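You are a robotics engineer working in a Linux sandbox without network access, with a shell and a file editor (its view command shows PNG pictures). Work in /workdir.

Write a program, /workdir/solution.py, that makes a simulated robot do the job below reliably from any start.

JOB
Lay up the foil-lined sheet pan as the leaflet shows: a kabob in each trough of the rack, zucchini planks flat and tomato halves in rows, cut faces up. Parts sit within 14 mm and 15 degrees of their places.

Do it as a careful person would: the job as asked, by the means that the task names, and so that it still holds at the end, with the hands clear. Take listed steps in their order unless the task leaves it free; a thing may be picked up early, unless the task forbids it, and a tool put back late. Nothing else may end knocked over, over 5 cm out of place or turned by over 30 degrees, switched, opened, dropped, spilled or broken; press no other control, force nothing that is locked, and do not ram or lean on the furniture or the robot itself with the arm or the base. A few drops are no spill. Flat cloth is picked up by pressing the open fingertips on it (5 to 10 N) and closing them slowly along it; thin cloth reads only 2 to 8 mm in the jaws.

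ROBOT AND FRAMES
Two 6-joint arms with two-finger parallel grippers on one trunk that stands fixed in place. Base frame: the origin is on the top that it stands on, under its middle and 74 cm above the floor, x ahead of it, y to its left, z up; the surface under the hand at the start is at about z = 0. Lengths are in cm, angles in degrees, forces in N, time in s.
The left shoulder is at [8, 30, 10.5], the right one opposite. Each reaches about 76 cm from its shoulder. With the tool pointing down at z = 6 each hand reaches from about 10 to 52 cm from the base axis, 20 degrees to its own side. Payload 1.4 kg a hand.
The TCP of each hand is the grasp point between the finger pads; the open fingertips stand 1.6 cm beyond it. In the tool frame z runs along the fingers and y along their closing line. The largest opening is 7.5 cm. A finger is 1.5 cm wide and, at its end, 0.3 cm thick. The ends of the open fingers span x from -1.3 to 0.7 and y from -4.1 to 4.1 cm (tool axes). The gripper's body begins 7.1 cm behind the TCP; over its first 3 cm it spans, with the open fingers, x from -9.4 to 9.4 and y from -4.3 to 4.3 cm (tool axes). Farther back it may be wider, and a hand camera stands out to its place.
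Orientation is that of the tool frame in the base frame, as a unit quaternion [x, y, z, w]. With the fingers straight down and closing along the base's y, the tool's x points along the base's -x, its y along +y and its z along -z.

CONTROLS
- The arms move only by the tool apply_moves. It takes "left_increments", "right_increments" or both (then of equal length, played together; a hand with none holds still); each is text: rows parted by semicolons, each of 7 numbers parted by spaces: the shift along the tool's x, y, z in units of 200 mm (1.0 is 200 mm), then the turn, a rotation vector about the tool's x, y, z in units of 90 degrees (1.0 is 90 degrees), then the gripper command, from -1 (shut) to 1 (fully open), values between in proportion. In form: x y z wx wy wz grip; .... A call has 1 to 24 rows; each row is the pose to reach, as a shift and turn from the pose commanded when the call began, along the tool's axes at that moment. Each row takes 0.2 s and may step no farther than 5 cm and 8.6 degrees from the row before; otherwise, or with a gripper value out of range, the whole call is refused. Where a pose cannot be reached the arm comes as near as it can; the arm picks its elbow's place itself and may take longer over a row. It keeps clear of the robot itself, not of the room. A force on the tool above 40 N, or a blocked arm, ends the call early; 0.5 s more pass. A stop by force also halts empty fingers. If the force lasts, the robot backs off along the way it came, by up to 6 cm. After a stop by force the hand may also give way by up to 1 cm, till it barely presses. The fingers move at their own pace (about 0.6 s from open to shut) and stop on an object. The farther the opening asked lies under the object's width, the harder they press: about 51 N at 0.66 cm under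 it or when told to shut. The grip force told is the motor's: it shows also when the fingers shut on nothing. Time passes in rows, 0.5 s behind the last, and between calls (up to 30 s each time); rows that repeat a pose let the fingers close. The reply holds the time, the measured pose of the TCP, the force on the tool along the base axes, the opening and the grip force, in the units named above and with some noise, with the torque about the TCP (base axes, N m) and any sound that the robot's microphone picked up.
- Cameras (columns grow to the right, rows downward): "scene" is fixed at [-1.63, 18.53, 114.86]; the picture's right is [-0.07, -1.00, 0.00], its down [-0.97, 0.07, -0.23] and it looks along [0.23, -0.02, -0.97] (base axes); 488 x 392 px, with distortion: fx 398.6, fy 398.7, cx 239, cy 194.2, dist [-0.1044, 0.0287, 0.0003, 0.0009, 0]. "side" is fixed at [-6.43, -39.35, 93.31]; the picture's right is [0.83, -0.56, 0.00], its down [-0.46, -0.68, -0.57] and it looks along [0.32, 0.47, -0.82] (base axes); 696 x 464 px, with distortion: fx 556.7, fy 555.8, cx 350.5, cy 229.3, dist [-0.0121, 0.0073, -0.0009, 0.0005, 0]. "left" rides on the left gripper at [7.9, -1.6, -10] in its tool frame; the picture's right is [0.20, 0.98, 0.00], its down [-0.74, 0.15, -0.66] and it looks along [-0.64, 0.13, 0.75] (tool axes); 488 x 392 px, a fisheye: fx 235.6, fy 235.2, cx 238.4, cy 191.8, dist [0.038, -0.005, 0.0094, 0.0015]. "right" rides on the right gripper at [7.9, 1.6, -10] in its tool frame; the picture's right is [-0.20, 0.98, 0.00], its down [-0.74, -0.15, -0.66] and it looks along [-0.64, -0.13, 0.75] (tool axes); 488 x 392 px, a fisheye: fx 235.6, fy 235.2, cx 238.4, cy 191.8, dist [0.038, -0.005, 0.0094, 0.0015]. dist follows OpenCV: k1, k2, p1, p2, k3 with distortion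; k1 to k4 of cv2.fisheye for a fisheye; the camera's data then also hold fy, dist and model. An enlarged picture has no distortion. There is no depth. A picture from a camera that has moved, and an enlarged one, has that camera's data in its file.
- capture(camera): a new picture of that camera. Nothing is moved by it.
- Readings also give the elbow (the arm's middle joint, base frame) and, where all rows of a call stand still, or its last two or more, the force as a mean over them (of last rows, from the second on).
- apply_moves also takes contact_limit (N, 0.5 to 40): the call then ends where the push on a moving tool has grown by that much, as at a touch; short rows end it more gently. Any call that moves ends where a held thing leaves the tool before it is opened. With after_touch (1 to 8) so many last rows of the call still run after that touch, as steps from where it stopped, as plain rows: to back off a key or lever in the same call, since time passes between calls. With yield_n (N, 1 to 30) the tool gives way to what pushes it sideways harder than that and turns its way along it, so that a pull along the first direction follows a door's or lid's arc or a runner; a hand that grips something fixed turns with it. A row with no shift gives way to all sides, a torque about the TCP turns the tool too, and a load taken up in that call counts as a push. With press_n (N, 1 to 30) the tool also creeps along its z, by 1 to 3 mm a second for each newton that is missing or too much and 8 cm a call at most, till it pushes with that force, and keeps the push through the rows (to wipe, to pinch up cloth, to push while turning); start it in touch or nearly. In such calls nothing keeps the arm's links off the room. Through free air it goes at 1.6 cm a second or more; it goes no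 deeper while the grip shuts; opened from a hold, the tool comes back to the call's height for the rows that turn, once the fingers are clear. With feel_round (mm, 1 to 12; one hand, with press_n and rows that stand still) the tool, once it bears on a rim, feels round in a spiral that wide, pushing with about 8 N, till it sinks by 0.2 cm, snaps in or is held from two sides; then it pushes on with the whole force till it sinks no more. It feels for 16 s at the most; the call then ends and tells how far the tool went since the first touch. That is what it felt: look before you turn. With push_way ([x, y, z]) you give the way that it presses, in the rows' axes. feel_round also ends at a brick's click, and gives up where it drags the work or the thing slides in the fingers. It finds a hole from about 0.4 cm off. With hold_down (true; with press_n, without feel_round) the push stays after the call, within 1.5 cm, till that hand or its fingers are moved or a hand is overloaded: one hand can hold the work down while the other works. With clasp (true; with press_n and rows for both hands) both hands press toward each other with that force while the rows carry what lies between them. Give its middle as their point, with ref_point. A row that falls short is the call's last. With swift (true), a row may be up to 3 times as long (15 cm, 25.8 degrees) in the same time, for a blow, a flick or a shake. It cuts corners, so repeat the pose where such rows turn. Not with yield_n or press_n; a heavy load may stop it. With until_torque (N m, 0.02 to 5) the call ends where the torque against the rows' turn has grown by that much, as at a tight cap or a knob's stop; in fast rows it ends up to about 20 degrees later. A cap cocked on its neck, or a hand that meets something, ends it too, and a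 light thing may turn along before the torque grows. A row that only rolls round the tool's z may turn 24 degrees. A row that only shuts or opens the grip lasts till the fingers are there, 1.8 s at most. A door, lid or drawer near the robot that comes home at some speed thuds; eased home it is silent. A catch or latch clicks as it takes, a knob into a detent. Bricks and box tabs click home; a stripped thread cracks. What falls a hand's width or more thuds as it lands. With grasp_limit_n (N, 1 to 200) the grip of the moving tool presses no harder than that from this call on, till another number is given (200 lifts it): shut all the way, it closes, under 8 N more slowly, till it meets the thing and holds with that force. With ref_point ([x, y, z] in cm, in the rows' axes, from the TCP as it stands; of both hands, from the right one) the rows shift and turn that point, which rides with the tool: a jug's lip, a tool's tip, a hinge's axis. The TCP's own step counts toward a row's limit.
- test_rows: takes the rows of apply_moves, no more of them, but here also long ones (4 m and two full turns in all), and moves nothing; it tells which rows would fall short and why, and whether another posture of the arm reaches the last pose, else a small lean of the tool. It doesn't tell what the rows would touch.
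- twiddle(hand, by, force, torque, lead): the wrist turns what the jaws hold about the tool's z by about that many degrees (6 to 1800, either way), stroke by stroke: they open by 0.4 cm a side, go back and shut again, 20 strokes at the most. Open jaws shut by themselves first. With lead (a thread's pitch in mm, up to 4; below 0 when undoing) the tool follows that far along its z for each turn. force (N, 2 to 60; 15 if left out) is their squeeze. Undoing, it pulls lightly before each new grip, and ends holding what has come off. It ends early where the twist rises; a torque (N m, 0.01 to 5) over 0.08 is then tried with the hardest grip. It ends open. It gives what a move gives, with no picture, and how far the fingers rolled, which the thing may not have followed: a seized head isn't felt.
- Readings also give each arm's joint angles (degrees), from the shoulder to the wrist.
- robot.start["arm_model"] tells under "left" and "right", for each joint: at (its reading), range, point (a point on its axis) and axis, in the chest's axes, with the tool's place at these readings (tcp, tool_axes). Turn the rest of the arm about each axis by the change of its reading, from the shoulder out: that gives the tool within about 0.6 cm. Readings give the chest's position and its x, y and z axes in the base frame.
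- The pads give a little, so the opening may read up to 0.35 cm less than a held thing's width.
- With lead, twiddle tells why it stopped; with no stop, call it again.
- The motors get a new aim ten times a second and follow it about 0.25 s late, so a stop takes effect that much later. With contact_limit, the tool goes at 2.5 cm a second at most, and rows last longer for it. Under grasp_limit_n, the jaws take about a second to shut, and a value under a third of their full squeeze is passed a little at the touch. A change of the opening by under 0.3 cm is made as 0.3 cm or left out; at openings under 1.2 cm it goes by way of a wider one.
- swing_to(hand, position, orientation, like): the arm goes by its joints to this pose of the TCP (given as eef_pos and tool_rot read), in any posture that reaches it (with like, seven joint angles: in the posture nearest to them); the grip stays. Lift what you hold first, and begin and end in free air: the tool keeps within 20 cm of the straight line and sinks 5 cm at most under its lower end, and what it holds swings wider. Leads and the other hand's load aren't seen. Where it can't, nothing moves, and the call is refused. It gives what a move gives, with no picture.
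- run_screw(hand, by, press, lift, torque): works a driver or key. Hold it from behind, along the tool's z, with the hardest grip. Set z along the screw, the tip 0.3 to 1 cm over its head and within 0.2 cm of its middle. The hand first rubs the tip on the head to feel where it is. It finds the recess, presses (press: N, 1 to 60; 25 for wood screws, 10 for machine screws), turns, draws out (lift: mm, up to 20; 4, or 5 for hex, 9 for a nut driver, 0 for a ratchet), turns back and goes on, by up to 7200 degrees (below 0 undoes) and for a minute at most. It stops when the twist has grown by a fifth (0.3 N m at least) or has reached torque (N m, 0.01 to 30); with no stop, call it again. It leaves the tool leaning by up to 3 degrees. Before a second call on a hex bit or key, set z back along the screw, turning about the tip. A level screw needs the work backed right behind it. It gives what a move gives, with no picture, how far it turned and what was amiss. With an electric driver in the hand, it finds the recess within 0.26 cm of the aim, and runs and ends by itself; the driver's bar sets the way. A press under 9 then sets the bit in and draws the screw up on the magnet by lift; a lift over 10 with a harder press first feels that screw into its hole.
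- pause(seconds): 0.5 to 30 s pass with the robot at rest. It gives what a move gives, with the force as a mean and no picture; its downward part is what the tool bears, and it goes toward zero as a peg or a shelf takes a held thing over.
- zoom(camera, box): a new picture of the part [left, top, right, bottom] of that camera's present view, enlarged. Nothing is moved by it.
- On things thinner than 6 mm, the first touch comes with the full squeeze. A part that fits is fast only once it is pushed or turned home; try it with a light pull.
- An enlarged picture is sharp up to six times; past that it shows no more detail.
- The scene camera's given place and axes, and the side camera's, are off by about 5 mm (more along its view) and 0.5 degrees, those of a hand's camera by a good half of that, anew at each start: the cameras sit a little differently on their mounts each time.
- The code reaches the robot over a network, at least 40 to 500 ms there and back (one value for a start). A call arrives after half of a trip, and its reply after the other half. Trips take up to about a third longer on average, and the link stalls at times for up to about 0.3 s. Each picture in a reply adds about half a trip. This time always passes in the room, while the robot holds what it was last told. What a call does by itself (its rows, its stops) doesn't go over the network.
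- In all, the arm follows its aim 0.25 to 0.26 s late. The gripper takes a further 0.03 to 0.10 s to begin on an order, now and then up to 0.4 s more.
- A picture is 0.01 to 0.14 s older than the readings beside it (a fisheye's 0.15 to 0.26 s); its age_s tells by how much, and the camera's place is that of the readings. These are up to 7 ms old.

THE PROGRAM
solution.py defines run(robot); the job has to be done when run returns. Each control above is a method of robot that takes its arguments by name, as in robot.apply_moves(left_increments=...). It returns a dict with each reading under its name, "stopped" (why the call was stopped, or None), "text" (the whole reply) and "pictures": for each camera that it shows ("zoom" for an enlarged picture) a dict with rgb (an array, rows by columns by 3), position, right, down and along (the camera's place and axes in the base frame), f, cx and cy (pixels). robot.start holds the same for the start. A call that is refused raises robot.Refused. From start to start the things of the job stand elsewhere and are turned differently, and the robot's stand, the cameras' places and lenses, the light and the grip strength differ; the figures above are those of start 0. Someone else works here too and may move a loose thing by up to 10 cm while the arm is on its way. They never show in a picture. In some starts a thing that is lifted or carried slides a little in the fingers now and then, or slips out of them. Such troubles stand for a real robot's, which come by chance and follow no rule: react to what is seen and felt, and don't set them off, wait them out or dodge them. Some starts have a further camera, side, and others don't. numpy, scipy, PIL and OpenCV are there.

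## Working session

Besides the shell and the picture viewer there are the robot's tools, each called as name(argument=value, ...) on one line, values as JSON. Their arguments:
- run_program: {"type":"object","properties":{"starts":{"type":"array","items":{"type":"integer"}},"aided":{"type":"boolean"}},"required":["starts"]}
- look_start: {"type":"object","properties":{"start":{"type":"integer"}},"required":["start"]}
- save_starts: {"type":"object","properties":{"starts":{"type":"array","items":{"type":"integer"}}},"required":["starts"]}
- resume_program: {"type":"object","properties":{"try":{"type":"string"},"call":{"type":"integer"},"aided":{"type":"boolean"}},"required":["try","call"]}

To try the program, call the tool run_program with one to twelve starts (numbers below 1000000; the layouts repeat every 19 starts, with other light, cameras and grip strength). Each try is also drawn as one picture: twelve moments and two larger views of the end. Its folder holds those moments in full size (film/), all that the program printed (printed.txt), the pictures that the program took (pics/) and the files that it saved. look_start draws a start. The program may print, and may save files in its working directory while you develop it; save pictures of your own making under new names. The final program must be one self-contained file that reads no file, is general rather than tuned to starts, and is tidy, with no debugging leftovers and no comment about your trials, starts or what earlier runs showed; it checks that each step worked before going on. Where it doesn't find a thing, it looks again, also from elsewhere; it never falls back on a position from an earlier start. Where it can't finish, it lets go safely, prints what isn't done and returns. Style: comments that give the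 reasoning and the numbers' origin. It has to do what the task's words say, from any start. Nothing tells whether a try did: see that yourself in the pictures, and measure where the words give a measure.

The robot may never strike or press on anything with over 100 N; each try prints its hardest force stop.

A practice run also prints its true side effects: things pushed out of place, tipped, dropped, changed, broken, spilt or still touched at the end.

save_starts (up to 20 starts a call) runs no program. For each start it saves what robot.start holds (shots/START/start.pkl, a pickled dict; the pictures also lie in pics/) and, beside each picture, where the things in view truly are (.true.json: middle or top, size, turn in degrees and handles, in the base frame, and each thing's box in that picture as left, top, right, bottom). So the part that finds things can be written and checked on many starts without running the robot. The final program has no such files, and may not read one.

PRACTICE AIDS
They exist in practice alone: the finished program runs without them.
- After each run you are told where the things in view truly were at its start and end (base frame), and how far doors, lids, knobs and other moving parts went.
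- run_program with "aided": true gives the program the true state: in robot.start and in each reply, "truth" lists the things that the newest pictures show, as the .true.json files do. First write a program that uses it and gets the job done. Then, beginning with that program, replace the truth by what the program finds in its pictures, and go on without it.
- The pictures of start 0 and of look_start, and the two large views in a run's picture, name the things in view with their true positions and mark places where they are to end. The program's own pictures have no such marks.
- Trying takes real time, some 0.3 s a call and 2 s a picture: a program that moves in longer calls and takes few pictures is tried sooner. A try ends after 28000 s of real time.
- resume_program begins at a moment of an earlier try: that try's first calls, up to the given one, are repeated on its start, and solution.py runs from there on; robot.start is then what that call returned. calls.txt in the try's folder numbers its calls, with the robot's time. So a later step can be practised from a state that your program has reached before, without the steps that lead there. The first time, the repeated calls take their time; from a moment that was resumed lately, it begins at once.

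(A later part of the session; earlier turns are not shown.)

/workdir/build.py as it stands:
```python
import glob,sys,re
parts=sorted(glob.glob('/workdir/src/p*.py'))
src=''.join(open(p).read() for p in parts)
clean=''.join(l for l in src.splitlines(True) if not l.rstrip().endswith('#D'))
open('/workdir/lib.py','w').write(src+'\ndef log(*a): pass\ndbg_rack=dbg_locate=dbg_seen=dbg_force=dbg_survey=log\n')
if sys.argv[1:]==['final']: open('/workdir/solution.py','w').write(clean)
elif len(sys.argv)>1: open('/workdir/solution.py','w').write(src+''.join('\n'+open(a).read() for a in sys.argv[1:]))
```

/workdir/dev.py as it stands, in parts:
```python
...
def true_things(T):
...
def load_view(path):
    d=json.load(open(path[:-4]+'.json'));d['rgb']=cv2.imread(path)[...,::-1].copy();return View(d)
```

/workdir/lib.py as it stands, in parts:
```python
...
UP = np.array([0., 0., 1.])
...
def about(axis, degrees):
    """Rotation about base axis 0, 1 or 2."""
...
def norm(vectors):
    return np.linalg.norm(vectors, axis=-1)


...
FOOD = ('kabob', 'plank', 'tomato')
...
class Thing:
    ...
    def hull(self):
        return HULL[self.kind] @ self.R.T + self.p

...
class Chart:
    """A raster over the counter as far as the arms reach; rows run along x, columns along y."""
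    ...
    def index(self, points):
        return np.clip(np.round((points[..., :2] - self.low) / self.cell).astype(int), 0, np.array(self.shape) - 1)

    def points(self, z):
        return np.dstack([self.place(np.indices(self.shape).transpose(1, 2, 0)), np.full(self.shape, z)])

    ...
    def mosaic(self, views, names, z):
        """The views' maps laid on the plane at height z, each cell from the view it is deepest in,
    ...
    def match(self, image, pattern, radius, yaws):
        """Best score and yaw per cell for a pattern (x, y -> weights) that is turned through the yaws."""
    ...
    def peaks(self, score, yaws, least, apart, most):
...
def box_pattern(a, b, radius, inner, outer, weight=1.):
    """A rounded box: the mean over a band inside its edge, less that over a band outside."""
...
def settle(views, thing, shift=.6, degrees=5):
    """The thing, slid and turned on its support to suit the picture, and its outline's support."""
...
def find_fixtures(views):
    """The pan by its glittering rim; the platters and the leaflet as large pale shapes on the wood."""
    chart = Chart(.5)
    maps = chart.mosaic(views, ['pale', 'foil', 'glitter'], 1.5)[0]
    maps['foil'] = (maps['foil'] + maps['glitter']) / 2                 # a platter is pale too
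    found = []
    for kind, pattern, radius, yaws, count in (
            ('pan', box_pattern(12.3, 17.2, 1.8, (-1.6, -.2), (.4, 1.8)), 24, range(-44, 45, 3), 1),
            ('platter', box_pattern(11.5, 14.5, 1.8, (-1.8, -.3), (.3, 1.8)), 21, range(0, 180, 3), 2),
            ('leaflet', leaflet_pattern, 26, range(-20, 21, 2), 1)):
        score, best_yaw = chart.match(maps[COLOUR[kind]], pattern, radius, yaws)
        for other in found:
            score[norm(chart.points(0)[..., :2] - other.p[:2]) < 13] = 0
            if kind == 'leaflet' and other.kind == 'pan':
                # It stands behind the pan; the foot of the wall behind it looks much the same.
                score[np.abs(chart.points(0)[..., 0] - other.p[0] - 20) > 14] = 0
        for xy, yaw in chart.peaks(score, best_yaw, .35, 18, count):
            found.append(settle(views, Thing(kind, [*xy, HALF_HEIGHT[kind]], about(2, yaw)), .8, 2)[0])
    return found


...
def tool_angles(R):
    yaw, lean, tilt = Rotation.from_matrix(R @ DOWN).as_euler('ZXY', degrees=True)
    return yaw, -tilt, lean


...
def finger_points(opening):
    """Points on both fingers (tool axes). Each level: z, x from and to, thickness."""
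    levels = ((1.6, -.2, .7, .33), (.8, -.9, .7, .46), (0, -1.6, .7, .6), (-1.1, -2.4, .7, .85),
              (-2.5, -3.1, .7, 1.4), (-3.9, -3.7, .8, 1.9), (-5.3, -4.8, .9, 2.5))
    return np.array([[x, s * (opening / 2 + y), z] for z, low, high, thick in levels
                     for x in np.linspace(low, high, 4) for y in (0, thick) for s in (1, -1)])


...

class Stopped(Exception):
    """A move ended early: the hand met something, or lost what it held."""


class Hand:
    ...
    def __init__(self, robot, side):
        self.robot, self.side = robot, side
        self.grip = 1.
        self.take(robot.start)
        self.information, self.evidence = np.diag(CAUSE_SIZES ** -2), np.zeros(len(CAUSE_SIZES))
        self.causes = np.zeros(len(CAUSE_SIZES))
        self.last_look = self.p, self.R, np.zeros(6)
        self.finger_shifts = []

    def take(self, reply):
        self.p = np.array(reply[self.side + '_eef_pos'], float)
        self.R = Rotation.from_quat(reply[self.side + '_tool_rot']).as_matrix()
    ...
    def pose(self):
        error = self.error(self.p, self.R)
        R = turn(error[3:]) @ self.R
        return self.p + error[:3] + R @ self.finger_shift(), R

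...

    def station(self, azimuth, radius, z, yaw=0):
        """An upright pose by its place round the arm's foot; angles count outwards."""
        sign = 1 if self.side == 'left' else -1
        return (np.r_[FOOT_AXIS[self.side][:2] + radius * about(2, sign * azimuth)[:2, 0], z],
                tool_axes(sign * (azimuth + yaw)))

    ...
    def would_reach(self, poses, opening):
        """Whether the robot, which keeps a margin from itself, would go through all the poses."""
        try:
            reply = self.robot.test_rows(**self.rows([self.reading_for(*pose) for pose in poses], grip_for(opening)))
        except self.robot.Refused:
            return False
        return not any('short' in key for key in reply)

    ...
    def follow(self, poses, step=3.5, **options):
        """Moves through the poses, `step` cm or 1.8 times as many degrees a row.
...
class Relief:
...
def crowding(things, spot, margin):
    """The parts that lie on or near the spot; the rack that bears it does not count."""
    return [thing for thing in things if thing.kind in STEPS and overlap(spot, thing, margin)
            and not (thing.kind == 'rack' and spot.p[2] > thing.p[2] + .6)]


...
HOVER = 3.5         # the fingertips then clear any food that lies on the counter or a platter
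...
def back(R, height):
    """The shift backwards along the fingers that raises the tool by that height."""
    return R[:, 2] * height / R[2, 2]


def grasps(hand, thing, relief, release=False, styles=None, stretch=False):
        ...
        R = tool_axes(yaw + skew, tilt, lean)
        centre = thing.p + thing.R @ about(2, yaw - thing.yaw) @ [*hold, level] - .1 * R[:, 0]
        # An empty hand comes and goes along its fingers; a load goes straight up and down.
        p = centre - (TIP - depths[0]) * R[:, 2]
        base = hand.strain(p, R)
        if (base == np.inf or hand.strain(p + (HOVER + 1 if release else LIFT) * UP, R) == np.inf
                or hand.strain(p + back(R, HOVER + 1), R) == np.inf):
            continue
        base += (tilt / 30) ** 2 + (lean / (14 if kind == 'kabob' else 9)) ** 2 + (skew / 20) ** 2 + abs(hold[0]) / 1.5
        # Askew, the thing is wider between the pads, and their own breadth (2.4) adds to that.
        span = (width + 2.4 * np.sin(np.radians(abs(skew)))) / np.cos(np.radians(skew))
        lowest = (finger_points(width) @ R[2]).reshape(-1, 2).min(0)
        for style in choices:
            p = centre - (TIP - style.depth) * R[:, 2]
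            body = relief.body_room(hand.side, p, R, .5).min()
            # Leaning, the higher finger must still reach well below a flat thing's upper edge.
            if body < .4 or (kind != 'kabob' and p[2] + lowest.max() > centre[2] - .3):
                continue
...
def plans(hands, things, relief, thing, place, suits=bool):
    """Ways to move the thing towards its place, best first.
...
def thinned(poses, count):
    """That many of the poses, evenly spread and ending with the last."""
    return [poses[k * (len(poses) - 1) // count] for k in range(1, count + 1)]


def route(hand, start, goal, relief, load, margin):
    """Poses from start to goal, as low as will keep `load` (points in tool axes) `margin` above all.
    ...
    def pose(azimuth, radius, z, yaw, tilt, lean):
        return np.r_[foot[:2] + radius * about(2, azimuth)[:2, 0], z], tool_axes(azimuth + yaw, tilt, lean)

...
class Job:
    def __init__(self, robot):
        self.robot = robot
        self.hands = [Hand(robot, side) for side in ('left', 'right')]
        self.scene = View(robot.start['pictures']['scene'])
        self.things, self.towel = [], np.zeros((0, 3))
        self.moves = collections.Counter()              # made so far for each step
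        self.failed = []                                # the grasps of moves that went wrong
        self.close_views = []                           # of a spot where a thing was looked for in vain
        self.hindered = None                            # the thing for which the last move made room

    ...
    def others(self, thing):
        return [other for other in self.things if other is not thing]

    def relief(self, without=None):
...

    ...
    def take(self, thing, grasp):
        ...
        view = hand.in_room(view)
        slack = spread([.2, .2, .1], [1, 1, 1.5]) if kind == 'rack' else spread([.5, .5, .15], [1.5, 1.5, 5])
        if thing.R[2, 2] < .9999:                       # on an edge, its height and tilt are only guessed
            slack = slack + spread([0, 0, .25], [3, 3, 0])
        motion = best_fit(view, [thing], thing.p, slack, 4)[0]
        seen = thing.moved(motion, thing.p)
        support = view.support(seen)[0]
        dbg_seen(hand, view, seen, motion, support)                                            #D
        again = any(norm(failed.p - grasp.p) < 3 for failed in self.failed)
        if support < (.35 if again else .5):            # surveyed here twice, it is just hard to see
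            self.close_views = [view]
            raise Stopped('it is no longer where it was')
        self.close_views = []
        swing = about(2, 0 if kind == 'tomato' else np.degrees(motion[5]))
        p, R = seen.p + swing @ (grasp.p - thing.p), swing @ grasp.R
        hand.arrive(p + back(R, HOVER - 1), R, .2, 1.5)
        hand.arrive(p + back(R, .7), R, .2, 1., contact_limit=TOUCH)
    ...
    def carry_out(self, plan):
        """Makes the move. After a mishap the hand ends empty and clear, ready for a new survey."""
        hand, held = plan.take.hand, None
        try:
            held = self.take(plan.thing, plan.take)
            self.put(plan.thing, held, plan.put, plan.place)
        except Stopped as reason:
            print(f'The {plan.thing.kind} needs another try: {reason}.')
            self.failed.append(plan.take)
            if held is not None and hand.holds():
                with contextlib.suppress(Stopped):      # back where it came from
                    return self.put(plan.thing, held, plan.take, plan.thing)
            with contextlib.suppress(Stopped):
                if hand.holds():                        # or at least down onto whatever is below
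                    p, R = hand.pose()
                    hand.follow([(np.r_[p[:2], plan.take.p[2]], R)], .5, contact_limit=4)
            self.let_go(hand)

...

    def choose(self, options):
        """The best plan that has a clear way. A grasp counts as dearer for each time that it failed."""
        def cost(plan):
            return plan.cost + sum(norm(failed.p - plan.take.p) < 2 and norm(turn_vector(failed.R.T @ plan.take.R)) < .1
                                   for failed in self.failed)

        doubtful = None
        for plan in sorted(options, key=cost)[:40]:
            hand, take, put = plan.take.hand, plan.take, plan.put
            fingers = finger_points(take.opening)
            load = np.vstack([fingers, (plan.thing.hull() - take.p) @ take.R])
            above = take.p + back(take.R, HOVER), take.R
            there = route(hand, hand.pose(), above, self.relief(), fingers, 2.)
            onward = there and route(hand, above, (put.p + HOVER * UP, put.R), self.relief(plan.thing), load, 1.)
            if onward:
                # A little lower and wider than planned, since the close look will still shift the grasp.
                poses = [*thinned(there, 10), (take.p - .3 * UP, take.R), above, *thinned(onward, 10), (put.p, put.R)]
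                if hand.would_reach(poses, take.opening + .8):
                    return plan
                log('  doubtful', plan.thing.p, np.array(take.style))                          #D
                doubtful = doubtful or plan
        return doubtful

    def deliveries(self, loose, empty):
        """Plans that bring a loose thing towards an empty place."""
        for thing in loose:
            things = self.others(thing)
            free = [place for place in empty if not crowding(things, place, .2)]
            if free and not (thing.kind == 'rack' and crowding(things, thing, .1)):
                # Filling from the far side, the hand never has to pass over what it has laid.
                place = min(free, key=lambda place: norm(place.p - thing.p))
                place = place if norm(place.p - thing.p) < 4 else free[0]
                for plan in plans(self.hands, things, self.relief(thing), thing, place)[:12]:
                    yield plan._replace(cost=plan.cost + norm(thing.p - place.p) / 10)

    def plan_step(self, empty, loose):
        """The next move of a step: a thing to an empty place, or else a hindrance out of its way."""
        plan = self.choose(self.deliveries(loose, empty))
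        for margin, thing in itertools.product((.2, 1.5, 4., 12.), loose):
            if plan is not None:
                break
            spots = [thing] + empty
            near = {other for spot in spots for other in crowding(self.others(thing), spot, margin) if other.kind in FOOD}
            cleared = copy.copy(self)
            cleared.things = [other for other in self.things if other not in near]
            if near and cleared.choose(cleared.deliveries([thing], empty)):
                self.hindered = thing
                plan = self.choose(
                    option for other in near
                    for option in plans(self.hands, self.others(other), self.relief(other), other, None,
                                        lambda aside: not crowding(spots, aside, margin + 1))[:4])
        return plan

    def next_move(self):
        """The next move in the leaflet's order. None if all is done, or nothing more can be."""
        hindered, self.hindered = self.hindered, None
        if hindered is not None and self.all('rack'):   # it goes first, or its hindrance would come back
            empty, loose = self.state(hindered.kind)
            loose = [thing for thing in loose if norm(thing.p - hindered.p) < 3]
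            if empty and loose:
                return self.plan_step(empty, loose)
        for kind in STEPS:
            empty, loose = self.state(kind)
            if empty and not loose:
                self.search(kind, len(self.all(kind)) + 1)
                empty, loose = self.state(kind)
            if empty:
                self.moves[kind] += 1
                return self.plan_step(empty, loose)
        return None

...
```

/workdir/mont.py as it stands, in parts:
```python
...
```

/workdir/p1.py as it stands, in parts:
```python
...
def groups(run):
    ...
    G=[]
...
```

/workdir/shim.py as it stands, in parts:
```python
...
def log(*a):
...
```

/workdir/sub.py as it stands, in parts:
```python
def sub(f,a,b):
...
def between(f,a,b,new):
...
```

```bash
cd /workdir && cat src/p0*.py src/p1*.py src/p2*.py; cat shim.py
```

```text
"""Lay up the sheet pan as its leaflet shows: rack, kabobs, zucchini planks, tomato halves.

The work goes in rounds. With both arms parked, the scene camera tells where everything lies; the
first part of the leaflet's order that is not yet in its place is then moved by one hand. A part
that was shifted by someone, slipped or landed badly is simply met again in the next round.

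The arms' readings are off by millimetres and degrees, so each hand finds its true pose by fitting
the outlines of the surveyed things to its own picture, and learns its error as it goes.

Lengths are in cm. Angles are in degrees, except in rotation vectors (radians). All places are in
the base frame as the scene camera sees it.
"""
import collections
import contextlib
import copy
import functools
import itertools

import cv2
import numpy as np
from scipy.spatial.transform import Rotation

# ---------------------------------------------------------------- geometry

UP = np.array([0., 0., 1.])


def turn(vector):
    return Rotation.from_rotvec(np.array(vector, float)).as_matrix()


def turn_vector(R):
    return Rotation.from_matrix(R).as_rotvec()


def about(axis, degrees):
    """Rotation about base axis 0, 1 or 2."""
    c, s = np.cos(np.radians(degrees)), np.sin(np.radians(degrees))
    i, j = (axis + 1) % 3, (axis + 2) % 3
    R = np.eye(3)
    R[i, i], R[i, j], R[j, i], R[j, j] = c, -s, s, c
    return R


def wrap(degrees, period=360):
    return (degrees + period / 2) % period - period / 2


def heading(vector):
    return np.degrees(np.arctan2(vector[1], vector[0]))


def norm(vectors):
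    return np.linalg.norm(vectors, axis=-1)


def grid(*axes):
    return np.array(list(itertools.product(*axes)), float)


def ramp(value, low, high):
    return np.clip((value - low) / (high - low), 0, 1)


# ---------------------------------------------------------------- the things

def ring(radius, z):
    a = np.radians(np.arange(0, 360, 15))
    return np.c_[radius * np.cos(a), radius * np.sin(a), np.full(len(a), z)]


def rounded(a, b, radius, z):
    return np.array([[sx * (a - radius + radius * np.cos(t)), sy * (b - radius + radius * np.sin(t)), z]
                     for sx in (1, -1) for sy in (1, -1) for t in np.radians([0, 30, 60, 90])])


# Convex hulls about each thing's middle, as measured in close pictures. x runs along a kabob or a
# plank, and across the short side of the pan and the platters.
HULL = {
    'tomato': np.vstack([ring(r, 1.15 - d) for d, r in ((0, 2.4), (.7, 2.35), (1.4, 2.), (2., 1.5), (2.3, 1.))]),
    'plank': np.array([[x + .12 * y * s * k, y * s * k, .9 - d] for s in (1, -1)
                       for d, k in ((0, 1), (.6, .97), (1.2, .83), (1.8, .55))
                       for x, y in ((-4.43, 1.75), (0, 1.83), (4.43, 1.75))]),
    'kabob': np.vstack([ring(r, s * x)[:, ::-1] for s in (1, -1)
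                        for x, r in ((0, 1.55), (3, 1.5), (4.1, 1.25), (4.8, .8), (5.2, .15))]),
    'rack': grid((-6.2, 6.2), (-9.4, 9.4), (-1.3, 1.3)),
    'platter': np.vstack([rounded(11.5, 14.5, 1.8, .6), rounded(11.5, 14.5, 1.8, .4), rounded(10.7, 13.7, 1.5, -.6)]),
    'pan': np.vstack([rounded(12.3, 17.2, 1.8, 1.), rounded(10.5, 15.3, 1.5, -1.2)]),
    # A folded card, about the middle of its front foot; x points to the wall behind it.
    'leaflet': np.array([[x, y, z] for x, z in ((0, 0), (15.3, 26.5), (19.3, 0)) for y in (-21, 21)]),
}
HALF_HEIGHT = {kind: -points[:, 2].min() for kind, points in HULL.items()}
COLOUR = {'tomato': 'red', 'kabob': 'red', 'plank': 'green', 'rack': 'sharp', 'fingers': 'sharp',
          'pan': 'foil', 'platter': 'pale', 'leaflet': 'pale'}
FOOD = ('kabob', 'plank', 'tomato')
STEPS = ('rack', *FOOD)         # in the leaflet's order

# The rack is four open half-pipes along its x between two end plates.
ROWS = np.array([7.08, 2.36, -2.36, -7.08])
RIM_HALF, RIM_Z, TROUGH_Z = 1.45, .25, -.35

# The points on which each thing may rest.
UNDERSIDE = {
    'tomato': HULL['tomato'][48:],
    'plank': np.vstack([grid(np.linspace(-4.3, 4.3, 21), (-y, y), [z]) for y, z in ((1, -.9), (1.5, -.3))]),
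    'kabob': np.array([[x, 0, np.interp(abs(x), (2.5, 4.1, 4.8), (-1.55, -1.25, -.8))] for x in np.linspace(-4.8, 4.8, 25)]),
    'rack': np.vstack([grid((-6.1, 6.1), np.linspace(-9.4, 9.4, 41), [-1.3]), grid(np.linspace(-5.5, 5.5, 21), ROWS, [-.6])]),
}
# Half sizes, heights of floor and rim, and from how far inside the edge to how far the wall slopes.
TRAYS = {'platter': (11.5, 14.5, .4, 1.2, (.7, 1.6)), 'pan': (12.3, 17.2, .4, 2.4, (1.2, 2.))}

# A finger's two edges as its hand's camera sees them, from the tip up, with the jaws wide open
# (tool axes; averaged over many pictures).
FINGER_EDGES = np.array([[[-.37, 3.75, 1.54], [-1.49, 3.75, .34], [-2.43, 3.75, -.96], [-3.15, 3.75, -2.36]],
                         [[.53, 4.11, 1.54], [.53, 4.31, .34], [.53, 4.56, -.96], [.53, 5.13, -2.36]]])

# Things that are found by straight edges: the ends of each edge, and the points to look at per edge.
LINES = {
    'rack': (np.array([[[-5.4, y + s * RIM_HALF, RIM_Z], [5.4, y + s * RIM_HALF, RIM_Z]] for y in ROWS for s in (1, -1)]
                      + [[[s * 6.05, -9.4, 1.3], [s * 6.05, 9.4, 1.3]] for s in (1, -1)]), 10),
    'fingers': (np.array([edge[i:i + 2] * [1, s, 1] for edge in FINGER_EDGES for i in range(3) for s in (1, -1)]), 4),
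}


class Thing:
    def __init__(self, kind, p, R):
        self.kind, self.p, self.R = kind, np.array(p, float), R

    @property
    def yaw(self):
        return heading(self.R[:, 0])

    def hull(self):
        return HULL[self.kind] @ self.R.T + self.p

    def local(self, points):
        return (points - self.p) @ self.R

    def moved(self, motion, pivot):
        """The thing after a shift (motion[:3]) and a turn (motion[3:]) about the pivot."""
        Q = turn(motion[3:])
        return Thing(self.kind, pivot + motion[:3] + Q @ (self.p - pivot), Q @ self.R)

    def outline(self, eye):
        """Points on the edges that show from the eye, and the edges' directions, anticlockwise."""
        if self.kind in LINES:
            ends, count = LINES[self.kind]
            a, b = np.split(ends @ self.R.T + self.p, 2, axis=1)
            points = a + (b - a) * (np.arange(count)[:, None] + .5) / count
            along = np.broadcast_to((b - a) / norm(b - a)[..., None], points.shape)
            return points.reshape(-1, 3), along.reshape(-1, 3)
        corners = self.hull()
        if self.kind in FOOD:
            view, step = (self.p - eye) / norm(self.p - eye), .5
        else:
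            view, step = -UP, 1.2
        u = np.cross(view, [.31, .72, .62])             # any direction that is not a line of sight
        u /= norm(u)
        rays = corners - eye
        flat = np.c_[rays @ u, rays @ np.cross(u, view)] / np.maximum(rays @ view, .4)[:, None]
        loop = corners[cv2.convexHull(flat.astype(np.float32), returnPoints=False)[:, 0]]
        loop = np.vstack([loop, loop[:1]])
        s = np.r_[0, np.cumsum(norm(np.diff(loop, axis=0)))]
        t = np.arange(step / 2, s[-1], step)
        behind, points, ahead = (np.stack([np.interp((t + d) % s[-1], s, loop[:, i]) for i in range(3)], 1)
                                 for d in (-.15, 0, .15))
        along = (ahead - behind) / norm(ahead - behind)[:, None]
        if self.kind == 'leaflet':                      # higher up, the pale wall is behind it
            return points[points[:, 2] < 5], along[points[:, 2] < 5]
        return points, along


# ---------------------------------------------------------------- pictures

COUNTER = grid(range(-4, 67, 5), range(-60, 71, 5), [0])       # surely on the counter's top


def sample(image, uv):
    flat = uv.reshape(-1, uv.shape[-2], 2).astype(np.float32)
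    return cv2.remap(image, flat[..., 0], flat[..., 1], cv2.INTER_LINEAR, borderValue=0).reshape(uv.shape[:-1])


def colour_maps(rgb, counter):
    """How red, how green and how pale (not wood) each pixel is, from 0 to 1.

    In logarithms of colour ratios, brightness drops out and a colour cast is a mere shift. Wood
    and all grey things lie on one line there, so the pixels that show the counter tell the shift.
    Meat lies 0.28 to one side of that line, tomato more, zucchini 0.26 to the other side; grey
    lies 0.45 along it from wood, and the blue platter 0.6.
    """
    smooth = cv2.GaussianBlur(rgb.astype(np.float32), (0, 0), .7)
    log = np.log(smooth + 8)
    u, v = log[..., 0] - log[..., 1], log[..., 2] - log[..., 1]
    across, along = .8 * u + .6 * v, .8 * v - .6 * u
    lit = (smooth.max(2) > 40) & (smooth.max(2) < 245) & (np.abs(across) < .18)
    wood = lit & counter & (along < -.33)
    if wood.mean() > .03:
        across, along = across - np.median(across[wood]), along - np.median(along[wood])
    elif lit.any():
        across, along = across - np.median(across[lit]), along + .53    # wood's usual place
    light = np.log(rgb.astype(np.float32).mean(2) + 30)
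    return {'red': ramp(across, .07, .22),
            'green': ramp(-across - .25 * np.maximum(along - .15, 0), .05, .2),
            'pale': ramp(along, .08, .26),
            'light': light, 'glitter': glitter(light)}


def glitter(light):
    """How strongly the brightness changes in every direction at once, from 0 to 1.

    The foil mirrors the room's colours, but its crumpled rim always glitters (0.05 and more),
    while wood, platters and straight edges stay under 0.015.
    """
    dx, dy = cv2.Sobel(light, -1, 1, 0) / 8, cv2.Sobel(light, -1, 0, 1) / 8
    a, b, c = (cv2.GaussianBlur(product, (0, 0), 1.5) for product in (dx * dx, dx * dy, dy * dy))
    least = np.sqrt(np.maximum((a + c) / 2 - np.hypot((a - c) / 2, b), 0))
    return cv2.erode(ramp(least, .015, .05), np.ones((5, 5)))           # takes back the blur's spread


class View:
    """A picture with its camera: a zoom (no distortion), a fixed camera or a hand's fisheye."""

    def __init__(self, picture):
        self.rgb = picture['rgb']
        self.P = np.array(picture['position'], float)
        u, _, v = np.linalg.svd(np.array([picture['right'], picture['down'], picture['along']], float).T)
        self.R = u @ v
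        self.f = np.array([picture['f'], picture.get('fy', picture['f'])])
        self.c = np.array([picture['cx'], picture['cy']])
        self.fisheye = picture.get('model') == 'fisheye'
        self.dist = picture.get('dist')
        self.free = np.ones(self.rgb.shape[:2], np.float32)     # 0 where the hand itself is in the way
        self.maps = colour_maps(self.rgb, self.paint(COUNTER) > 0)
        # Foil is merely pale where it glares or is seen from near by. From afar, the blur makes
        # pale things seem about 2 pixels larger.
        pale = self.maps['pale'] if self.fisheye else cv2.erode(self.maps['pale'], np.ones((5, 5)))
        self.maps['foil'] = np.maximum(self.maps['glitter'], pale)

    def placed(self, P, R):
        view = copy.copy(self)
        view.P, view.R = P, R
        return view

    def project(self, points):
        q = (points - self.P) @ self.R
        k = self.dist
        if self.fisheye:
            r = norm(q[..., :2]) + 1e-9
            t = np.minimum(np.arctan2(r, q[..., 2]), 1.5)       # far outside the picture anyway
            m = q[..., :2] * (t * np.polyval([*k[3::-1], 1], t * t) / r)[..., None]
        else:
            m = q[..., :2] / np.maximum(q[..., 2:], 1e-3)
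            if k is not None:                           # the tangential terms are under 0.2 px
                m = m * np.polyval([k[4], k[1], k[0], 1], np.minimum((m * m).sum(-1), 1))[..., None]
        return m * self.f + self.c

    def margin(self, uv):
        """How many pixels inside the frame."""
        return np.minimum(uv, np.array(self.free.shape[::-1]) - 1 - uv).min(-1)

    def paint(self, points):
        """Mask of the convex hull of the points."""
        mask = np.zeros(self.free.shape, np.uint8)
        cv2.fillConvexPoly(mask, cv2.convexHull(np.round(self.project(points)).clip(-9e3, 9e3).astype(np.int32)), 1)
        return mask

    def masked(self, points):
        """The view without what the points' convex hull covers, and 3 pixels round it."""
        view = copy.copy(self)
        view.free = self.free * (1 - cv2.dilate(self.paint(points), np.ones((7, 7), np.uint8)))
        return view

    def edges(self, colour, points, along, reach):
        """Looks across each outline point for its edge, about `reach` pixels to either side.

        Returns the outward normals, the edges' offsets in pixels, a belief from 0 to 1 in each,
        and which points can be seen at all.
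        """
        uv = self.project(points)
        tangent = self.project(points + .05 * along) - uv
        tangent /= norm(tangent)[:, None] + 1e-9
        normal = np.c_[-tangent[:, 1], tangent[:, 0]]
        half, k = int(2.5 * reach) + 2, max(2, int(reach / 2))
        line = uv[:, None] + (np.arange(-half - k, half + k) + .5)[:, None] * normal[:, None]
        hidden = sample(self.free, line) < .99
        if colour == 'sharp':
            # Bare metal has no colour of its own: take any sudden change of brightness that
            # keeps on along the line, which the foil's crinkles do not.
            light = np.mean([sample(self.maps['light'], line + d * tangent[:, None]) for d in range(-6, 7, 2)], 0)
            change = np.abs(np.diff(light, axis=1))
            change = cv2.GaussianBlur(change, (3, 1), .8) - cv2.blur(change, (9, 1))
            step = ramp(change[:, k - 1:1 - k], 0, .06)
        else:
            total = np.cumsum(np.pad(sample(self.maps[colour], line), ((0, 0), (1, 0))), 1)
            step = np.maximum(2 * total[:, k:-k] - total[:, :-2 * k] - total[:, 2 * k:], 0) / k
        blocked = np.cumsum(np.pad(hidden, ((0, 0), (1, 0))), 1)
        strength = (step * (blocked[:, 2 * k:] == blocked[:, :-2 * k])) ** 3
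        offsets = np.arange(-half, half + 1)
        rated = strength * np.exp(-.5 * (offsets / reach) ** 2)
        peak = strength * (np.abs(offsets - offsets[rated.argmax(1)][:, None]) <= k)
        offset = (peak * offsets).sum(1) / (peak.sum(1) + 1e-9)
        best = rated.max(1)
        return normal, offset, best / (best + .03), ~hidden[:, half + k - 2:half + k + 2].any(1)

    def support(self, thing):
        """The share of the thing's visible outline that has an edge, and the share that is visible."""
        points, along = thing.outline(self.P)
        _, offset, belief, seen = self.edges(COLOUR[thing.kind], points, along, 2)
        return (belief * np.exp(-.5 * (offset / 2) ** 2))[seen].sum() / max(seen.sum(), 1), seen.mean()


def fit(view, things, pivot, cov, reaches, start=None):
    """The rigid motion of the things about the pivot that lays their outlines on the picture's edges.

    cov is what is known of the motion beforehand. The search narrows over `reaches` (pixels).
    Returns the motion, the information that the picture gave on it, and a score for comparing fits.
    """
    motion = np.zeros(6) if start is None else start
    prior = np.linalg.inv(cov)
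    for reach in reaches:
        rows, offsets, weights, score = [], [], [], 0
        for thing in things:
            colour = COLOUR[thing.kind]
            points, along = thing.moved(motion, pivot).outline(view.P)
            normal, offset, belief, seen = view.edges(colour, points, along, reach)
            uv = view.project(points)
            slope = np.stack([((view.project(points + .01 * d) - uv) * normal).sum(1) / .01 for d in np.eye(3)], 1)
            # Outlines are known to about 0.1 cm (food, rack) or 0.2 cm (foil, platters), and
            # neighbouring points share their errors, so each counts as a quarter.
            noise = np.hypot(max(1, reach / 2), norm(slope) * (.15 if colour in ('pale', 'foil') else .06))
            rows.append(np.c_[slope, np.cross(points - pivot - motion[:3], slope)] / noise[:, None])
            offsets.append(offset / noise)
            weights.append(belief * seen / 4)
            score += ((belief * np.exp(-.5 * (offset / noise / 1.3) ** 2) - .3) * seen).sum()
        J, offsets, weights = np.vstack(rows), np.concatenate(offsets), np.concatenate(weights)
        step = np.zeros(6)
        for _ in range(4):                              # reweighting lets false edges drop out
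            w = weights / (1 + (offsets - J @ step) ** 2)
            information = J.T @ (J * w[:, None])
            step = np.linalg.solve(information + prior, J.T @ (w * offsets) - prior @ motion)
        motion = motion + step
    return motion, information, score - motion @ prior @ motion


def spread(shift, degrees):
    """Covariance of a motion from its standard deviations."""
    return np.diag(np.r_[np.ones(3) * shift, np.radians(np.ones(3) * degrees)] ** 2)


def best_fit(view, things, pivot, cov, tries):
    """fit, begun from several guesses so that a neighbouring edge does not catch it."""
    guesses = np.random.default_rng(0).multivariate_normal(np.zeros(6), cov * .7, tries)
    guesses[0] = 0
    wide = np.sqrt(cov[:3, :3].trace() / 3) * view.f[0] / norm(pivot - view.P)
    reaches = np.geomspace(np.clip(1.3 * wide, 4, 14), 2.5, 5)
    rough = max((fit(view, things, pivot, cov, reaches, guess) for guess in guesses), key=lambda result: result[2])
    return fit(view, things, pivot, cov, (2, 2, 1.5), rough[0])

import pickle,time,traceback
np.set_printoptions(suppress=True,linewidth=170,precision=2)
LOG=open('log.txt','w');STATE={'n':0,'truth':None,'t':0};REC=[]
def log(*a):
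    print('%4d %3d'%(STATE['t'],STATE['n']),*[round(float(x),2) if isinstance(x,(float,np.floating)) else x for x in a],file=LOG,flush=True)
def _draw(view,things,im=None,col=(255,0,255)):
    im=view.rgb[...,::-1].copy() if im is None else im
    for t in things:
        for u in view.project(t.outline(view.P)[0]):
            if abs(u).max()<3000: cv2.circle(im,(int(u[0]*8),int(u[1]*8)),5,col,-1,cv2.LINE_AA,3)
    return im
def dbg_locate(hand,view,near,motion,p,score,cov):
    log('  locate',hand.side,'m',motion*[1,1,1,57,57,57],'score',score,'sd',np.sqrt(cov[:3,:3].trace()/3))
    cv2.imwrite('%03d_loc.jpg'%STATE['n'],_draw(view,[t.moved(motion,p) for t in near]))
def dbg_seen(hand,view,seen,motion,support):
    log('  seen',seen.kind,seen.p,'m',motion*[1,1,1,57,57,57],'support',support)
    cv2.imwrite('%03d_seen.jpg'%STATE['n'],_draw(view,[seen],col=(0,255,255)))
RACKS=[]
def dbg_rack(job,view,rack,match,fixtures):
    T=job.robot.truth.get(STATE['n'],[]);tr=[t for t in T if 'rack' in t['name']]
    log('rack',rack.p,rack.yaw,'match',match,'truth',[(t['centre'],t['yaw']) for t in tr])
    v=copy.copy(view);v.maps=None;v.free=None
    RACKS.append((v,T,[(t.kind,t.p,t.R) for t in fixtures],(rack.p,rack.R),match))
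    pickle.dump([(r[0].__dict__,*r[1:]) for r in RACKS],open('racks.pkl','wb'))
def dbg_force(hand,p):
    log('  at',hand.pose()[0]-p,'F',hand.reply[hand.side+'_wrist_force'])
def dbg_survey(job,views):
    ch=Chart(.2)
    for v in views:
        for i,c in enumerate('bgr'): v.maps[c]=v.rgb[...,2-i].astype(np.float32)
    m=ch.mosaic(views,'bgr',2)[0];im=np.dstack([m[c] for c in 'bgr']).astype(np.uint8)
    im[tuple(ch.index(job.towel[::7]).T)]=(255,255,0)
    for t in job.things:
        P=t.outline(job.scene.P)[0];r=P-job.scene.P;P=job.scene.P+r*((2-job.scene.P[2])/r[:,2:])
        im[tuple(ch.index(P).T)]=(255,0,255) if t.kind not in FOOD else (0,0,0) if t.kind=='plank' else (255,255,255)
    cv2.imwrite('%03d_survey.jpg'%STATE['n'],im[::-1,::-1])
    log('survey',' '.join('%s(%.1f %.1f %d%s)'%(t.kind[:3],*t.p[:2],t.yaw,' q%.2f'%t.q if hasattr(t,'q') and t.q<.6 else '') for t in sorted(job.things,key=lambda t:t.kind)))
    REC.append((STATE['n'],[(t.kind,t.p,t.R) for t in job.things],job.towel[::3],[(h.causes,h.finger_shift()) for h in job.hands]))
    pickle.dump(REC,open('rec.pkl','wb'))
class _Robot:
    def __init__(s,r): s.r=r;s.start=r.start;s.Refused=r.Refused;s.truth={}
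    def __getattr__(s,name):
        f=getattr(s.r,name)
        def call(**k):
            STATE['n']+=1
            r=f(**k)
            STATE['t']=r.get('time_s',STATE['t'])
            if r.get('truth'): s.truth[STATE['n']]=r['truth']
            if r.get('stopped'): log('  STOPPED',r['stopped'],r['text'][-400:].replace('\n',' | '))
            for line in r.get('text','').split('\n'):
                if 'sound' in line or 'short' in line: log('  TEXT',line[:200])
            return r
        return call
_run=run
def run(robot):
    r=_Robot(robot)
    try: _run(r)
    except Exception: log(traceback.format_exc());print(traceback.format_exc()[-600:])
    finally: pickle.dump(r.truth,open('truth.pkl','wb'))
```

```bash
cd /workdir && cat dev.py p1.py | head -90; ls runs | tail -40 | tr '\n' ' '; ls shots | tr '\n' ' '
```

```text
import pickle,glob,os,time
import lib
from lib import *
from mont import mont
np.set_printoptions(suppress=True,linewidth=170,precision=2)
def kind_of(n):
    for k in('tomato','plank','rack','kabob','platter','pan','leaflet','towel'):
        if k in n: return k
def true_things(T):
    out=[]
    for t in T:
        k=kind_of(t['name'])
        if k in(None,'towel'): continue
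        R=about(2,t['yaw']);p=np.array(t['centre'],float)
        if k=='leaflet': R=about(2,t['yaw']+90);p=p-9*R[:,0];p[2]=0
        out.append(Thing(k,p,R))
    return out
def draw(view,things,im=None,col=(255,0,255)):
    im=view.rgb[...,::-1].copy() if im is None else im
    for t in things:
        for u in view.project(t.outline(view.P)[0]):
            if abs(u).max()<3000: cv2.circle(im,(int(u[0]*8),int(u[1]*8)),5,col,-1,cv2.LINE_AA,3)
    return im
import json
def load_view(path):
    d=json.load(open(path[:-4]+'.json'));d['rgb']=cv2.imread(path)[...,::-1].copy();return View(d)
from dev import *
def groups(run):
    zs=sorted((int(os.path.basename(f).split('_')[0]),f) for f in glob.glob(f'{run}/pics/*_zoom.png'))
    G=[]
    for n,f in zs:
        if G and n-G[-1][-1][0]<=2: G[-1].append((n,f))
        else: G.append([(n,f)])
    return [[f for _,f in g] for g in G if len(g)>=6]
def surveys(run):
    rec=pickle.load(open(f'{run}/rec.pkl','rb'));T=pickle.load(open(f'{run}/truth.pkl','rb'))
    for g,r in zip(groups(run),rec):
        truth=[]
        for n in range(r[0]-7,r[0]+1):
            for t in T.get(n,[]):
                if not any(s['name']==t['name'] and norm(np.array(s['centre'])-t['centre'])<.5 for s in truth): truth.append(t)
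        yield g,[Thing(*t) for t in r[1]],true_things(truth)
def rgbmosaic(views,ch,z):
    for v in views:
        for i,c in enumerate('bgr'): v.maps[c]=v.rgb[...,2-i].astype(np.float32)
    m=ch.mosaic(views,'bgr',z)[0];return np.dstack([m[c] for c in 'bgr']).astype(np.uint8)
if __name__=='__main__':
  ims=[]
  for run in sorted(glob.glob('runs/011*')+glob.glob('runs/020*')):
    S=list(surveys(run));g,found,truth=S[min(len(S)-1,12)]
    views=[load_view(f) for f in g[:6]];pan=[t for t in truth if t.kind=='pan'][0]
    ch=Chart(.09,pan.p[:2]-(16,22),pan.p[:2]+(16,22));im=rgbmosaic(views,ch,2.2)
    ims.append(im[::-1,::-1])
  mont(ims,3,'v/m.png')
021_start3 022_start3 023_start3 024_start3 025_start3 026_start3 027_start0 027_start2 027_start3 027_start5 028_start2 029_start2 030_start2 031_start2 032_start2 033_start5 034_start2 034_start5 034_start7 034_start8 035_start1 035_start10 035_start11 035_start4 035_start6 035_start9 036_start12 036_start13 036_start15 036_start16 036_start17 036_start18 037_start17 038_start17 039_start17 040_start17 041_start17 042_start17 043_start17 044_start17 0 1 10 11 12 13 14 15 16 17 18 19 2 21 28 3 30 36 38 4 40 47 49 5 55 6 7 8 9 
```

```bash
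cd /workdir && cat > m1.py <<'E'
from p1 import *
import sys
for s in range(19):
    T=[]
    for f in glob.glob(f'shots/{s}/pics/*scene*.true.json'):
        T=json.load(open(f))
    T=T['things'] if isinstance(T,dict) and 'things' in T else T
    th=true_things(T)
    print(s,' '.join('%s(%.0f %.0f %d)'%(t.kind[:3],*t.p[:2],t.yaw) for t in sorted(th,key=lambda t:t.kind) if t.kind in('pan','platter','leaflet')))
E
python3 m1.py
cat > m2.py <<'E'
from p1 import *
import sys
for run in sys.argv[1:]:
    G=groups(run)
    for g in [G[0],G[len(G)//2],G[-1]]:
        views=[load_view(f) for f in g[:6]]
        chart = Chart(.5)
        maps = chart.mosaic(views, ['pale'], 1.5)[0]
        F=find_fixtures(views);pan=F[0]
        score, by = chart.match(maps['pale'], box_pattern(11.5, 14.5, 1.8, (-1.8, -.3), (.3, 1.8)), 21, range(0,180,3))
        score[norm(chart.points(0)[..., :2] - pan.p[:2]) < 13] = 0
        o=[]
        for xy,yaw in chart.peaks(score,by,.25,18,4):
            t,sup=settle(views, Thing('platter', [*xy, .6], about(2, yaw)), .8, 2)
            o.append('(%.0f %.0f) %.2f/%.2f'%(*xy,score[tuple(chart.index(xy))],sup))
        print(run[5:],' '.join(o))
E
python3 m2.py runs/036_start13 runs/036_start17 runs/035_start1 runs/035_start9 runs/036_start12
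```

```text
0 lea(47 18 0) pan(26 19 1) pla(28 -13 -85)
1 pan(34 8 -3) pla(34 -24 -90) pla(34 38 -87)
2 pan(35 9 -6) pla(38 -22 -91) pla(39 40 -90)
3 lea(57 -5 -1) pan(39 -3 -1) pla(39 -34 -90) pla(36 29 -93)
4 pan(37 3 3) pla(39 -28 -90) pla(39 34 -90)
5 pan(39 -3 1) pla(39 30 -90) pla(39 -34 -90)
6 pan(38 -2 3) pla(39 30 -90) pla(39 -34 -90)
7 pan(40 20 -4) pla(38 52 -81) pla(39 -14 -90)
8 pan(37 17 -3) pla(39 -14 -90) pla(39 50 -90)
9 pan(37 3 0) pla(39 -28 -90) pla(36 37 -73)
10 lea(52 -5 -2) pan(33 -3 3) pla(34 30 -90) pla(34 -34 -90)
11 lea(46 10 1) pan(29 8 3) pla(28 -22 -92) pla(28 41 -88)
12 pan(40 15 3) pla(37 46 -94) pla(38 -19 -87)
13 pan(38 18 2) pla(39 -14 -90) pla(39 50 -90)
14 pan(38 8 6) pla(39 -24 -90) pla(38 39 -89)
15 pan(38 -2 1) pla(39 29 -89) pla(39 -34 -90)
16 pan(38 6 -3) pla(39 -24 -90) pla(37 38 -88)
17 lea(46 1 4) pan(28 -3 -4) pla(29 -34 -90) pla(27 29 -90)
18 pan(32 18 0) pla(32 -13 -86) pla(33 48 -88)
036_start13 (40 48) 0.77/0.49 (68 24) 0.74/0.52 (40 -14) 0.68/0.44 (-0 -30) 0.47/0.23
036_start13 (40 48) 0.92/0.50 (68 24) 0.74/0.52 (40 -14) 0.68/0.44 (-0 -30) 0.46/0.23
036_start13 (40 48) 0.91/0.50 (68 24) 0.74/0.53 (40 -14) 0.69/0.43 (-0 -30) 0.46/0.20
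036_start17 (27 27) 0.85/0.49 (30 -36) 0.64/0.39 (67 -8) 0.47/0.42 (66 73) 0.45/0.21
036_start17 (27 27) 0.88/0.49 (30 -36) 0.59/0.34 (67 -8) 0.47/0.42 (66 73) 0.45/0.22
036_start17 (27 27) 0.88/0.50 (30 -36) 0.59/0.34 (67 -8) 0.47/0.42 (66 73) 0.45/0.22
035_start1 (34 -24) 0.80/0.50 (34 38) 0.73/0.51 (66 16) 0.62/0.46 (66 -4) 0.50/0.25
035_start1 (34 -24) 0.80/0.50 (34 38) 0.75/0.52 (66 16) 0.62/0.46 (66 -4) 0.50/0.25
035_start1 (34 -24) 0.82/0.50 (34 38) 0.75/0.52 (66 16) 0.62/0.46 (66 -4) 0.50/0.25
035_start9 (40 -28) 0.78/0.46 (37 37) 0.74/0.57 (67 -2) 0.46/0.41 (68 16) 0.35/0.26
035_start9 (36 37) 0.90/0.56 (40 -28) 0.80/0.45 (67 -2) 0.46/0.42 (68 16) 0.35/0.27
035_start9 (36 37) 0.90/0.57 (40 -28) 0.85/0.48 (67 -2) 0.46/0.43 (68 16) 0.35/0.27
036_start12 (38 46) 0.89/0.56 (39 -19) 0.83/0.49 (68 18) 0.76/0.41 (68 -0) 0.55/0.25
036_start12 (38 46) 0.87/0.54 (39 -19) 0.83/0.49 (68 18) 0.76/0.41 (68 -0) 0.55/0.25
036_start12 (38 -19) 0.88/0.49 (38 46) 0.87/0.54 (68 18) 0.75/0.41 (68 -0) 0.55/0.25
```

```bash
cd /workdir && cat sub.py && cat > e3.py <<'E'
from sub import *
sub('p3','''            if kind == 'leaflet' and other.kind == 'pan':
                # It stands behind the pan; the foot of the wall behind it looks much the same.
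                score[np.abs(chart.points(0)[..., 0] - other.p[0] - 20) > 14] = 0
''','''            if other.kind == 'pan':
                # The platters stand beside the pan and the leaflet behind it. The pale wall,
                # farther back, would pass for either.
                behind = chart.points(0)[..., 0] - other.p[0]
                score[(behind > 17) if kind == 'platter' else (np.abs(behind - 20) > 14)] = 0
''')
sub('p4','''        self.finger_shifts = []

''','''        self.finger_shifts = []
        self.failures = np.zeros((0, 12))               # see pose_point

''')
sub('p4','''class Stopped(Exception):''','''def pose_point(p, R):
    """A pose as a point in a space where 3 cm, or 20 degrees, make one unit."""
    return np.r_[p / 3, R.ravel() * 2]


class Stopped(Exception):''')
sub('p4','''    def station(self, azimuth''','''    def distrust(self, p, R):
        self.failures = np.vstack([self.failures, pose_point(p, R)])

    def doubt(self, p, R):
        """A cost for being like the poses that failed, or that the robot would not go to."""
        return 1.5 * np.exp(-norm(self.failures - pose_point(p, R)) ** 2).sum()

    def station(self, azimuth''')
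sub('p4','''        for _ in range(4):
            if self.force < 1.6:
''','''        for enough in (2.5, .9, .9, .9):
            if self.force < enough:
''')
sub('p5','''        base += (tilt / 30) ** 2 + (lean / (14 if kind == 'kabob' else 9)) ** 2 + (skew / 20) ** 2 + abs(hold[0]) / 1.5
''','''        base += (hand.doubt(p, R) + (tilt / 30) ** 2 + (lean / (14 if kind == 'kabob' else 9)) ** 2
                 + (skew / 20) ** 2 + abs(hold[0]) / 1.5)
''')
sub('p6','''        self.failed = []                                # the grasps of moves that went wrong
''','''        self.failed = []                                # where the things lay whose moves went wrong
''')
sub('p6','''any(norm(failed.p - grasp.p) < 3 for failed in self.failed)''','''any(norm(spot - thing.p) < 2 for spot in self.failed)''')
sub('p6','''            self.failed.append(plan.take)
''','''            self.failed.append(plan.thing.p)
            hand.distrust(plan.take.p, plan.take.R)
''')
between('p6','    def choose(self, options):','    def deliveries(','''    def way(self, plan):
        """A few poses of the move's way to the thing and of its way on. None if there is no clear one."""
        hand, take, put = plan.take.hand, plan.take, plan.put
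        fingers = finger_points(take.opening)
        load = np.vstack([fingers, (plan.thing.hull() - take.p) @ take.R])
        above = take.p + back(take.R, HOVER), take.R
        there = route(hand, hand.pose(), above, self.relief(), fingers, 2.)
        onward = there and route(hand, above, (put.p + HOVER * UP, put.R), self.relief(plan.thing), load, 1.)
        # A little lower than planned, since the close look will still shift the grasp.
        return onward and ([*thinned(there, 10), (take.p - .3 * UP, take.R)], [above, *thinned(onward, 10), (put.p, put.R)])

    def choose(self, make_plans, *arguments):
        """The best plan that has a clear way and that the robot would follow.

        A grasp that it would not is dearer from then on, so planning anew brings up other ones.
        """
        first = None
        for _ in range(25):
            options = sorted(make_plans(*arguments), key=lambda plan: plan.cost)[:40]
            for plan, way in zip(options, map(self.way, options)):
                if way:
                    break
            else:
                break
            hand, opening = plan.take.hand, plan.take.opening + .8
            if hand.would_reach(way[0] + way[1], opening):
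                return plan
            refused = plan.put if hand.would_reach(way[0], opening) else plan.take
            log('  doubtful', plan.thing.p, np.array(plan.take.style), np.array(tool_angles(refused.R)), refused is plan.put, plan.cost)  #D
            hand.distrust(refused.p, refused.R)
            first = first or plan
        return first

''')
between('p6','    def plan_step(self','    def next_move(','''    def removals(self, hindrances, spots, margin):
        """Plans that put one of the hindrances aside, clear of the spots."""
        for thing in hindrances:
            yield from plans(self.hands, self.others(thing), self.relief(thing), thing, None,
                             lambda aside: not crowding(spots, aside, margin + 1))[:4]

    def plan_step(self, empty, loose):
        """The next move of a step: a thing to an empty place, or else a hindrance out of its way."""
        plan = self.choose(self.deliveries, loose, empty)
        for margin, thing in itertools.product((.2, 1.5, 4., 12.), loose):
            if plan is not None:
                break
            spots = [thing] + empty
            near = {other for spot in spots for other in crowding(self.others(thing), spot, margin) if other.kind in FOOD}
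            cleared = copy.copy(self)
            cleared.things = [other for other in self.things if other not in near]
            if near and cleared.choose(cleared.deliveries, [thing], empty):
                self.hindered = thing
                plan = self.choose(self.removals, near, spots, margin)
        return plan

''')
E
python3 e3.py && python3 build.py && python3 build.py shim.py && python3 -c "import solution" && grep -n "MOVE\|survey" runs/036_start17/log.txt | cut -c1-110 | tail -22
```

```text
def sub(f,a,b):
    f='/workdir/src/'+[n for n in __import__('os').listdir('/workdir/src') if n.startswith(f)][0]
    s=open(f).read();assert s.count(a)==1,(f,a,s.count(a));open(f,'w').write(s.replace(a,b))
def between(f,a,b,new):
    f='/workdir/src/'+[n for n in __import__('os').listdir('/workdir/src') if n.startswith(f)][0]
    s=open(f).read();assert s.count(a)==1,(f,a,s.count(a));i=s.index(a);j=s.index(b,i) if b else len(s);open(f,'w').write(s[:i]+new+s[j:])
893:2601 1444 MOVE tomato [ -2.1  -17.84   1.15] 0.03 -> [ 20.79 -15.9    1.55] right [10.   0.   0.   0.   1.
901:2648 1467 survey kab(22.1 4.5 83) kab(36.5 3.3 84) kab(26.9 4.1 83) kab(31.8 3.8 82) lea(45.5 -0.7 3) pan(
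912:2648 1472 MOVE tomato [ -2.1  -17.83   1.15] 0.06 -> [ 20.8  -15.9    1.55] right [25.   0.   0.   0.   1.
921:2706 1496 survey kab(22.2 4.5 83) kab(36.5 3.3 83) kab(26.9 4.1 83) kab(31.7 3.8 82) lea(45.5 -0.7 3) pan(
932:2706 1501 MOVE tomato [ -2.09 -17.83   1.15] 0.03 -> [ 20.8  -15.9    1.55] right [18.   0.   0.   0.   1.
944:2756 1527 survey kab(22.1 4.5 83) kab(36.5 3.3 83) kab(26.9 4.1 83) kab(31.8 3.8 82) lea(45.5 -0.7 3) pan(
955:2756 1532 MOVE tomato [ -2.1  -17.82   1.15] 0.07 -> [ 20.78 -15.91   1.55] right [10.   0.   0.   0.   1.
963:2801 1555 survey kab(22.1 4.5 83) kab(36.5 3.3 83) kab(26.9 4.1 83) kab(31.8 3.8 82) lea(45.5 -0.7 3) pan(
974:2801 1560 MOVE tomato [ -2.11 -17.88   1.15] 0.03 -> [ 20.8  -15.9    1.55] right [25.   0.   0.   0.   1.
983:2857 1584 survey kab(22.2 4.5 83) kab(36.5 3.3 83) kab(26.9 4.1 83) kab(31.7 3.8 82) lea(45.5 -0.7 3) pan(
994:2857 1589 MOVE tomato [ -2.11 -17.82   1.15] 0.04 -> [ 20.79 -15.9    1.55] right [18.   0.   0.   0.   1.
1005:2907 1615 survey kab(22.2 4.5 83) kab(36.5 3.2 83) kab(26.9 4.1 83) kab(31.8 3.8 82) lea(45.5 -0.7 3) pan
1016:2907 1620 MOVE tomato [ -2.11 -17.82   1.15] 0.03 -> [ 20.79 -15.91   1.55] right [10.   0.   0.   0.   1
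1024:2953 1643 survey kab(22.1 4.5 83) kab(36.4 3.2 83) kab(26.8 4.1 83) kab(31.7 3.8 82) lea(45.5 -0.7 3) pan
1035:2953 1648 MOVE tomato [ -2.11 -17.83   1.15] 0.06 -> [ 20.8  -15.91   1.55] right [25.   0.   0.   0.   1
1044:3010 1672 survey kab(22.2 4.5 83) kab(36.5 3.3 83) kab(26.9 4.1 83) kab(31.8 3.8 82) lea(45.5 -0.7 3) pan
1055:3010 1677 MOVE tomato [ -2.11 -17.87   1.15] 0.03 -> [ 20.78 -15.9    1.55] right [18.   0.   0.   0.   1
1067:3061 1704 survey kab(22.2 4.5 83) kab(36.5 3.3 84) kab(26.9 4.1 83) kab(31.8 3.8 82) lea(45.5 -0.7 3) pan
1078:3061 1709 MOVE tomato [ -2.11 -17.83   1.15] 0.05 -> [ 20.79 -15.91   1.55] right [10.   0.   0.   0.   1
1086:3107 1732 survey kab(22.1 4.5 83) kab(36.5 3.2 84) kab(26.9 4.1 83) kab(31.8 3.8 82) lea(45.5 -0.7 3) pan
1097:3107 1737 MOVE tomato [ -2.11 -17.83   1.15] 0.05 -> [ 20.79 -15.91   1.55] right [25.   0.   0.   0.   1
1105:3165 1761 survey kab(22.1 4.5 83) kab(36.5 3.3 84) kab(26.9 4.1 83) kab(31.7 3.8 82) lea(45.5 -0.7 3) pan
```

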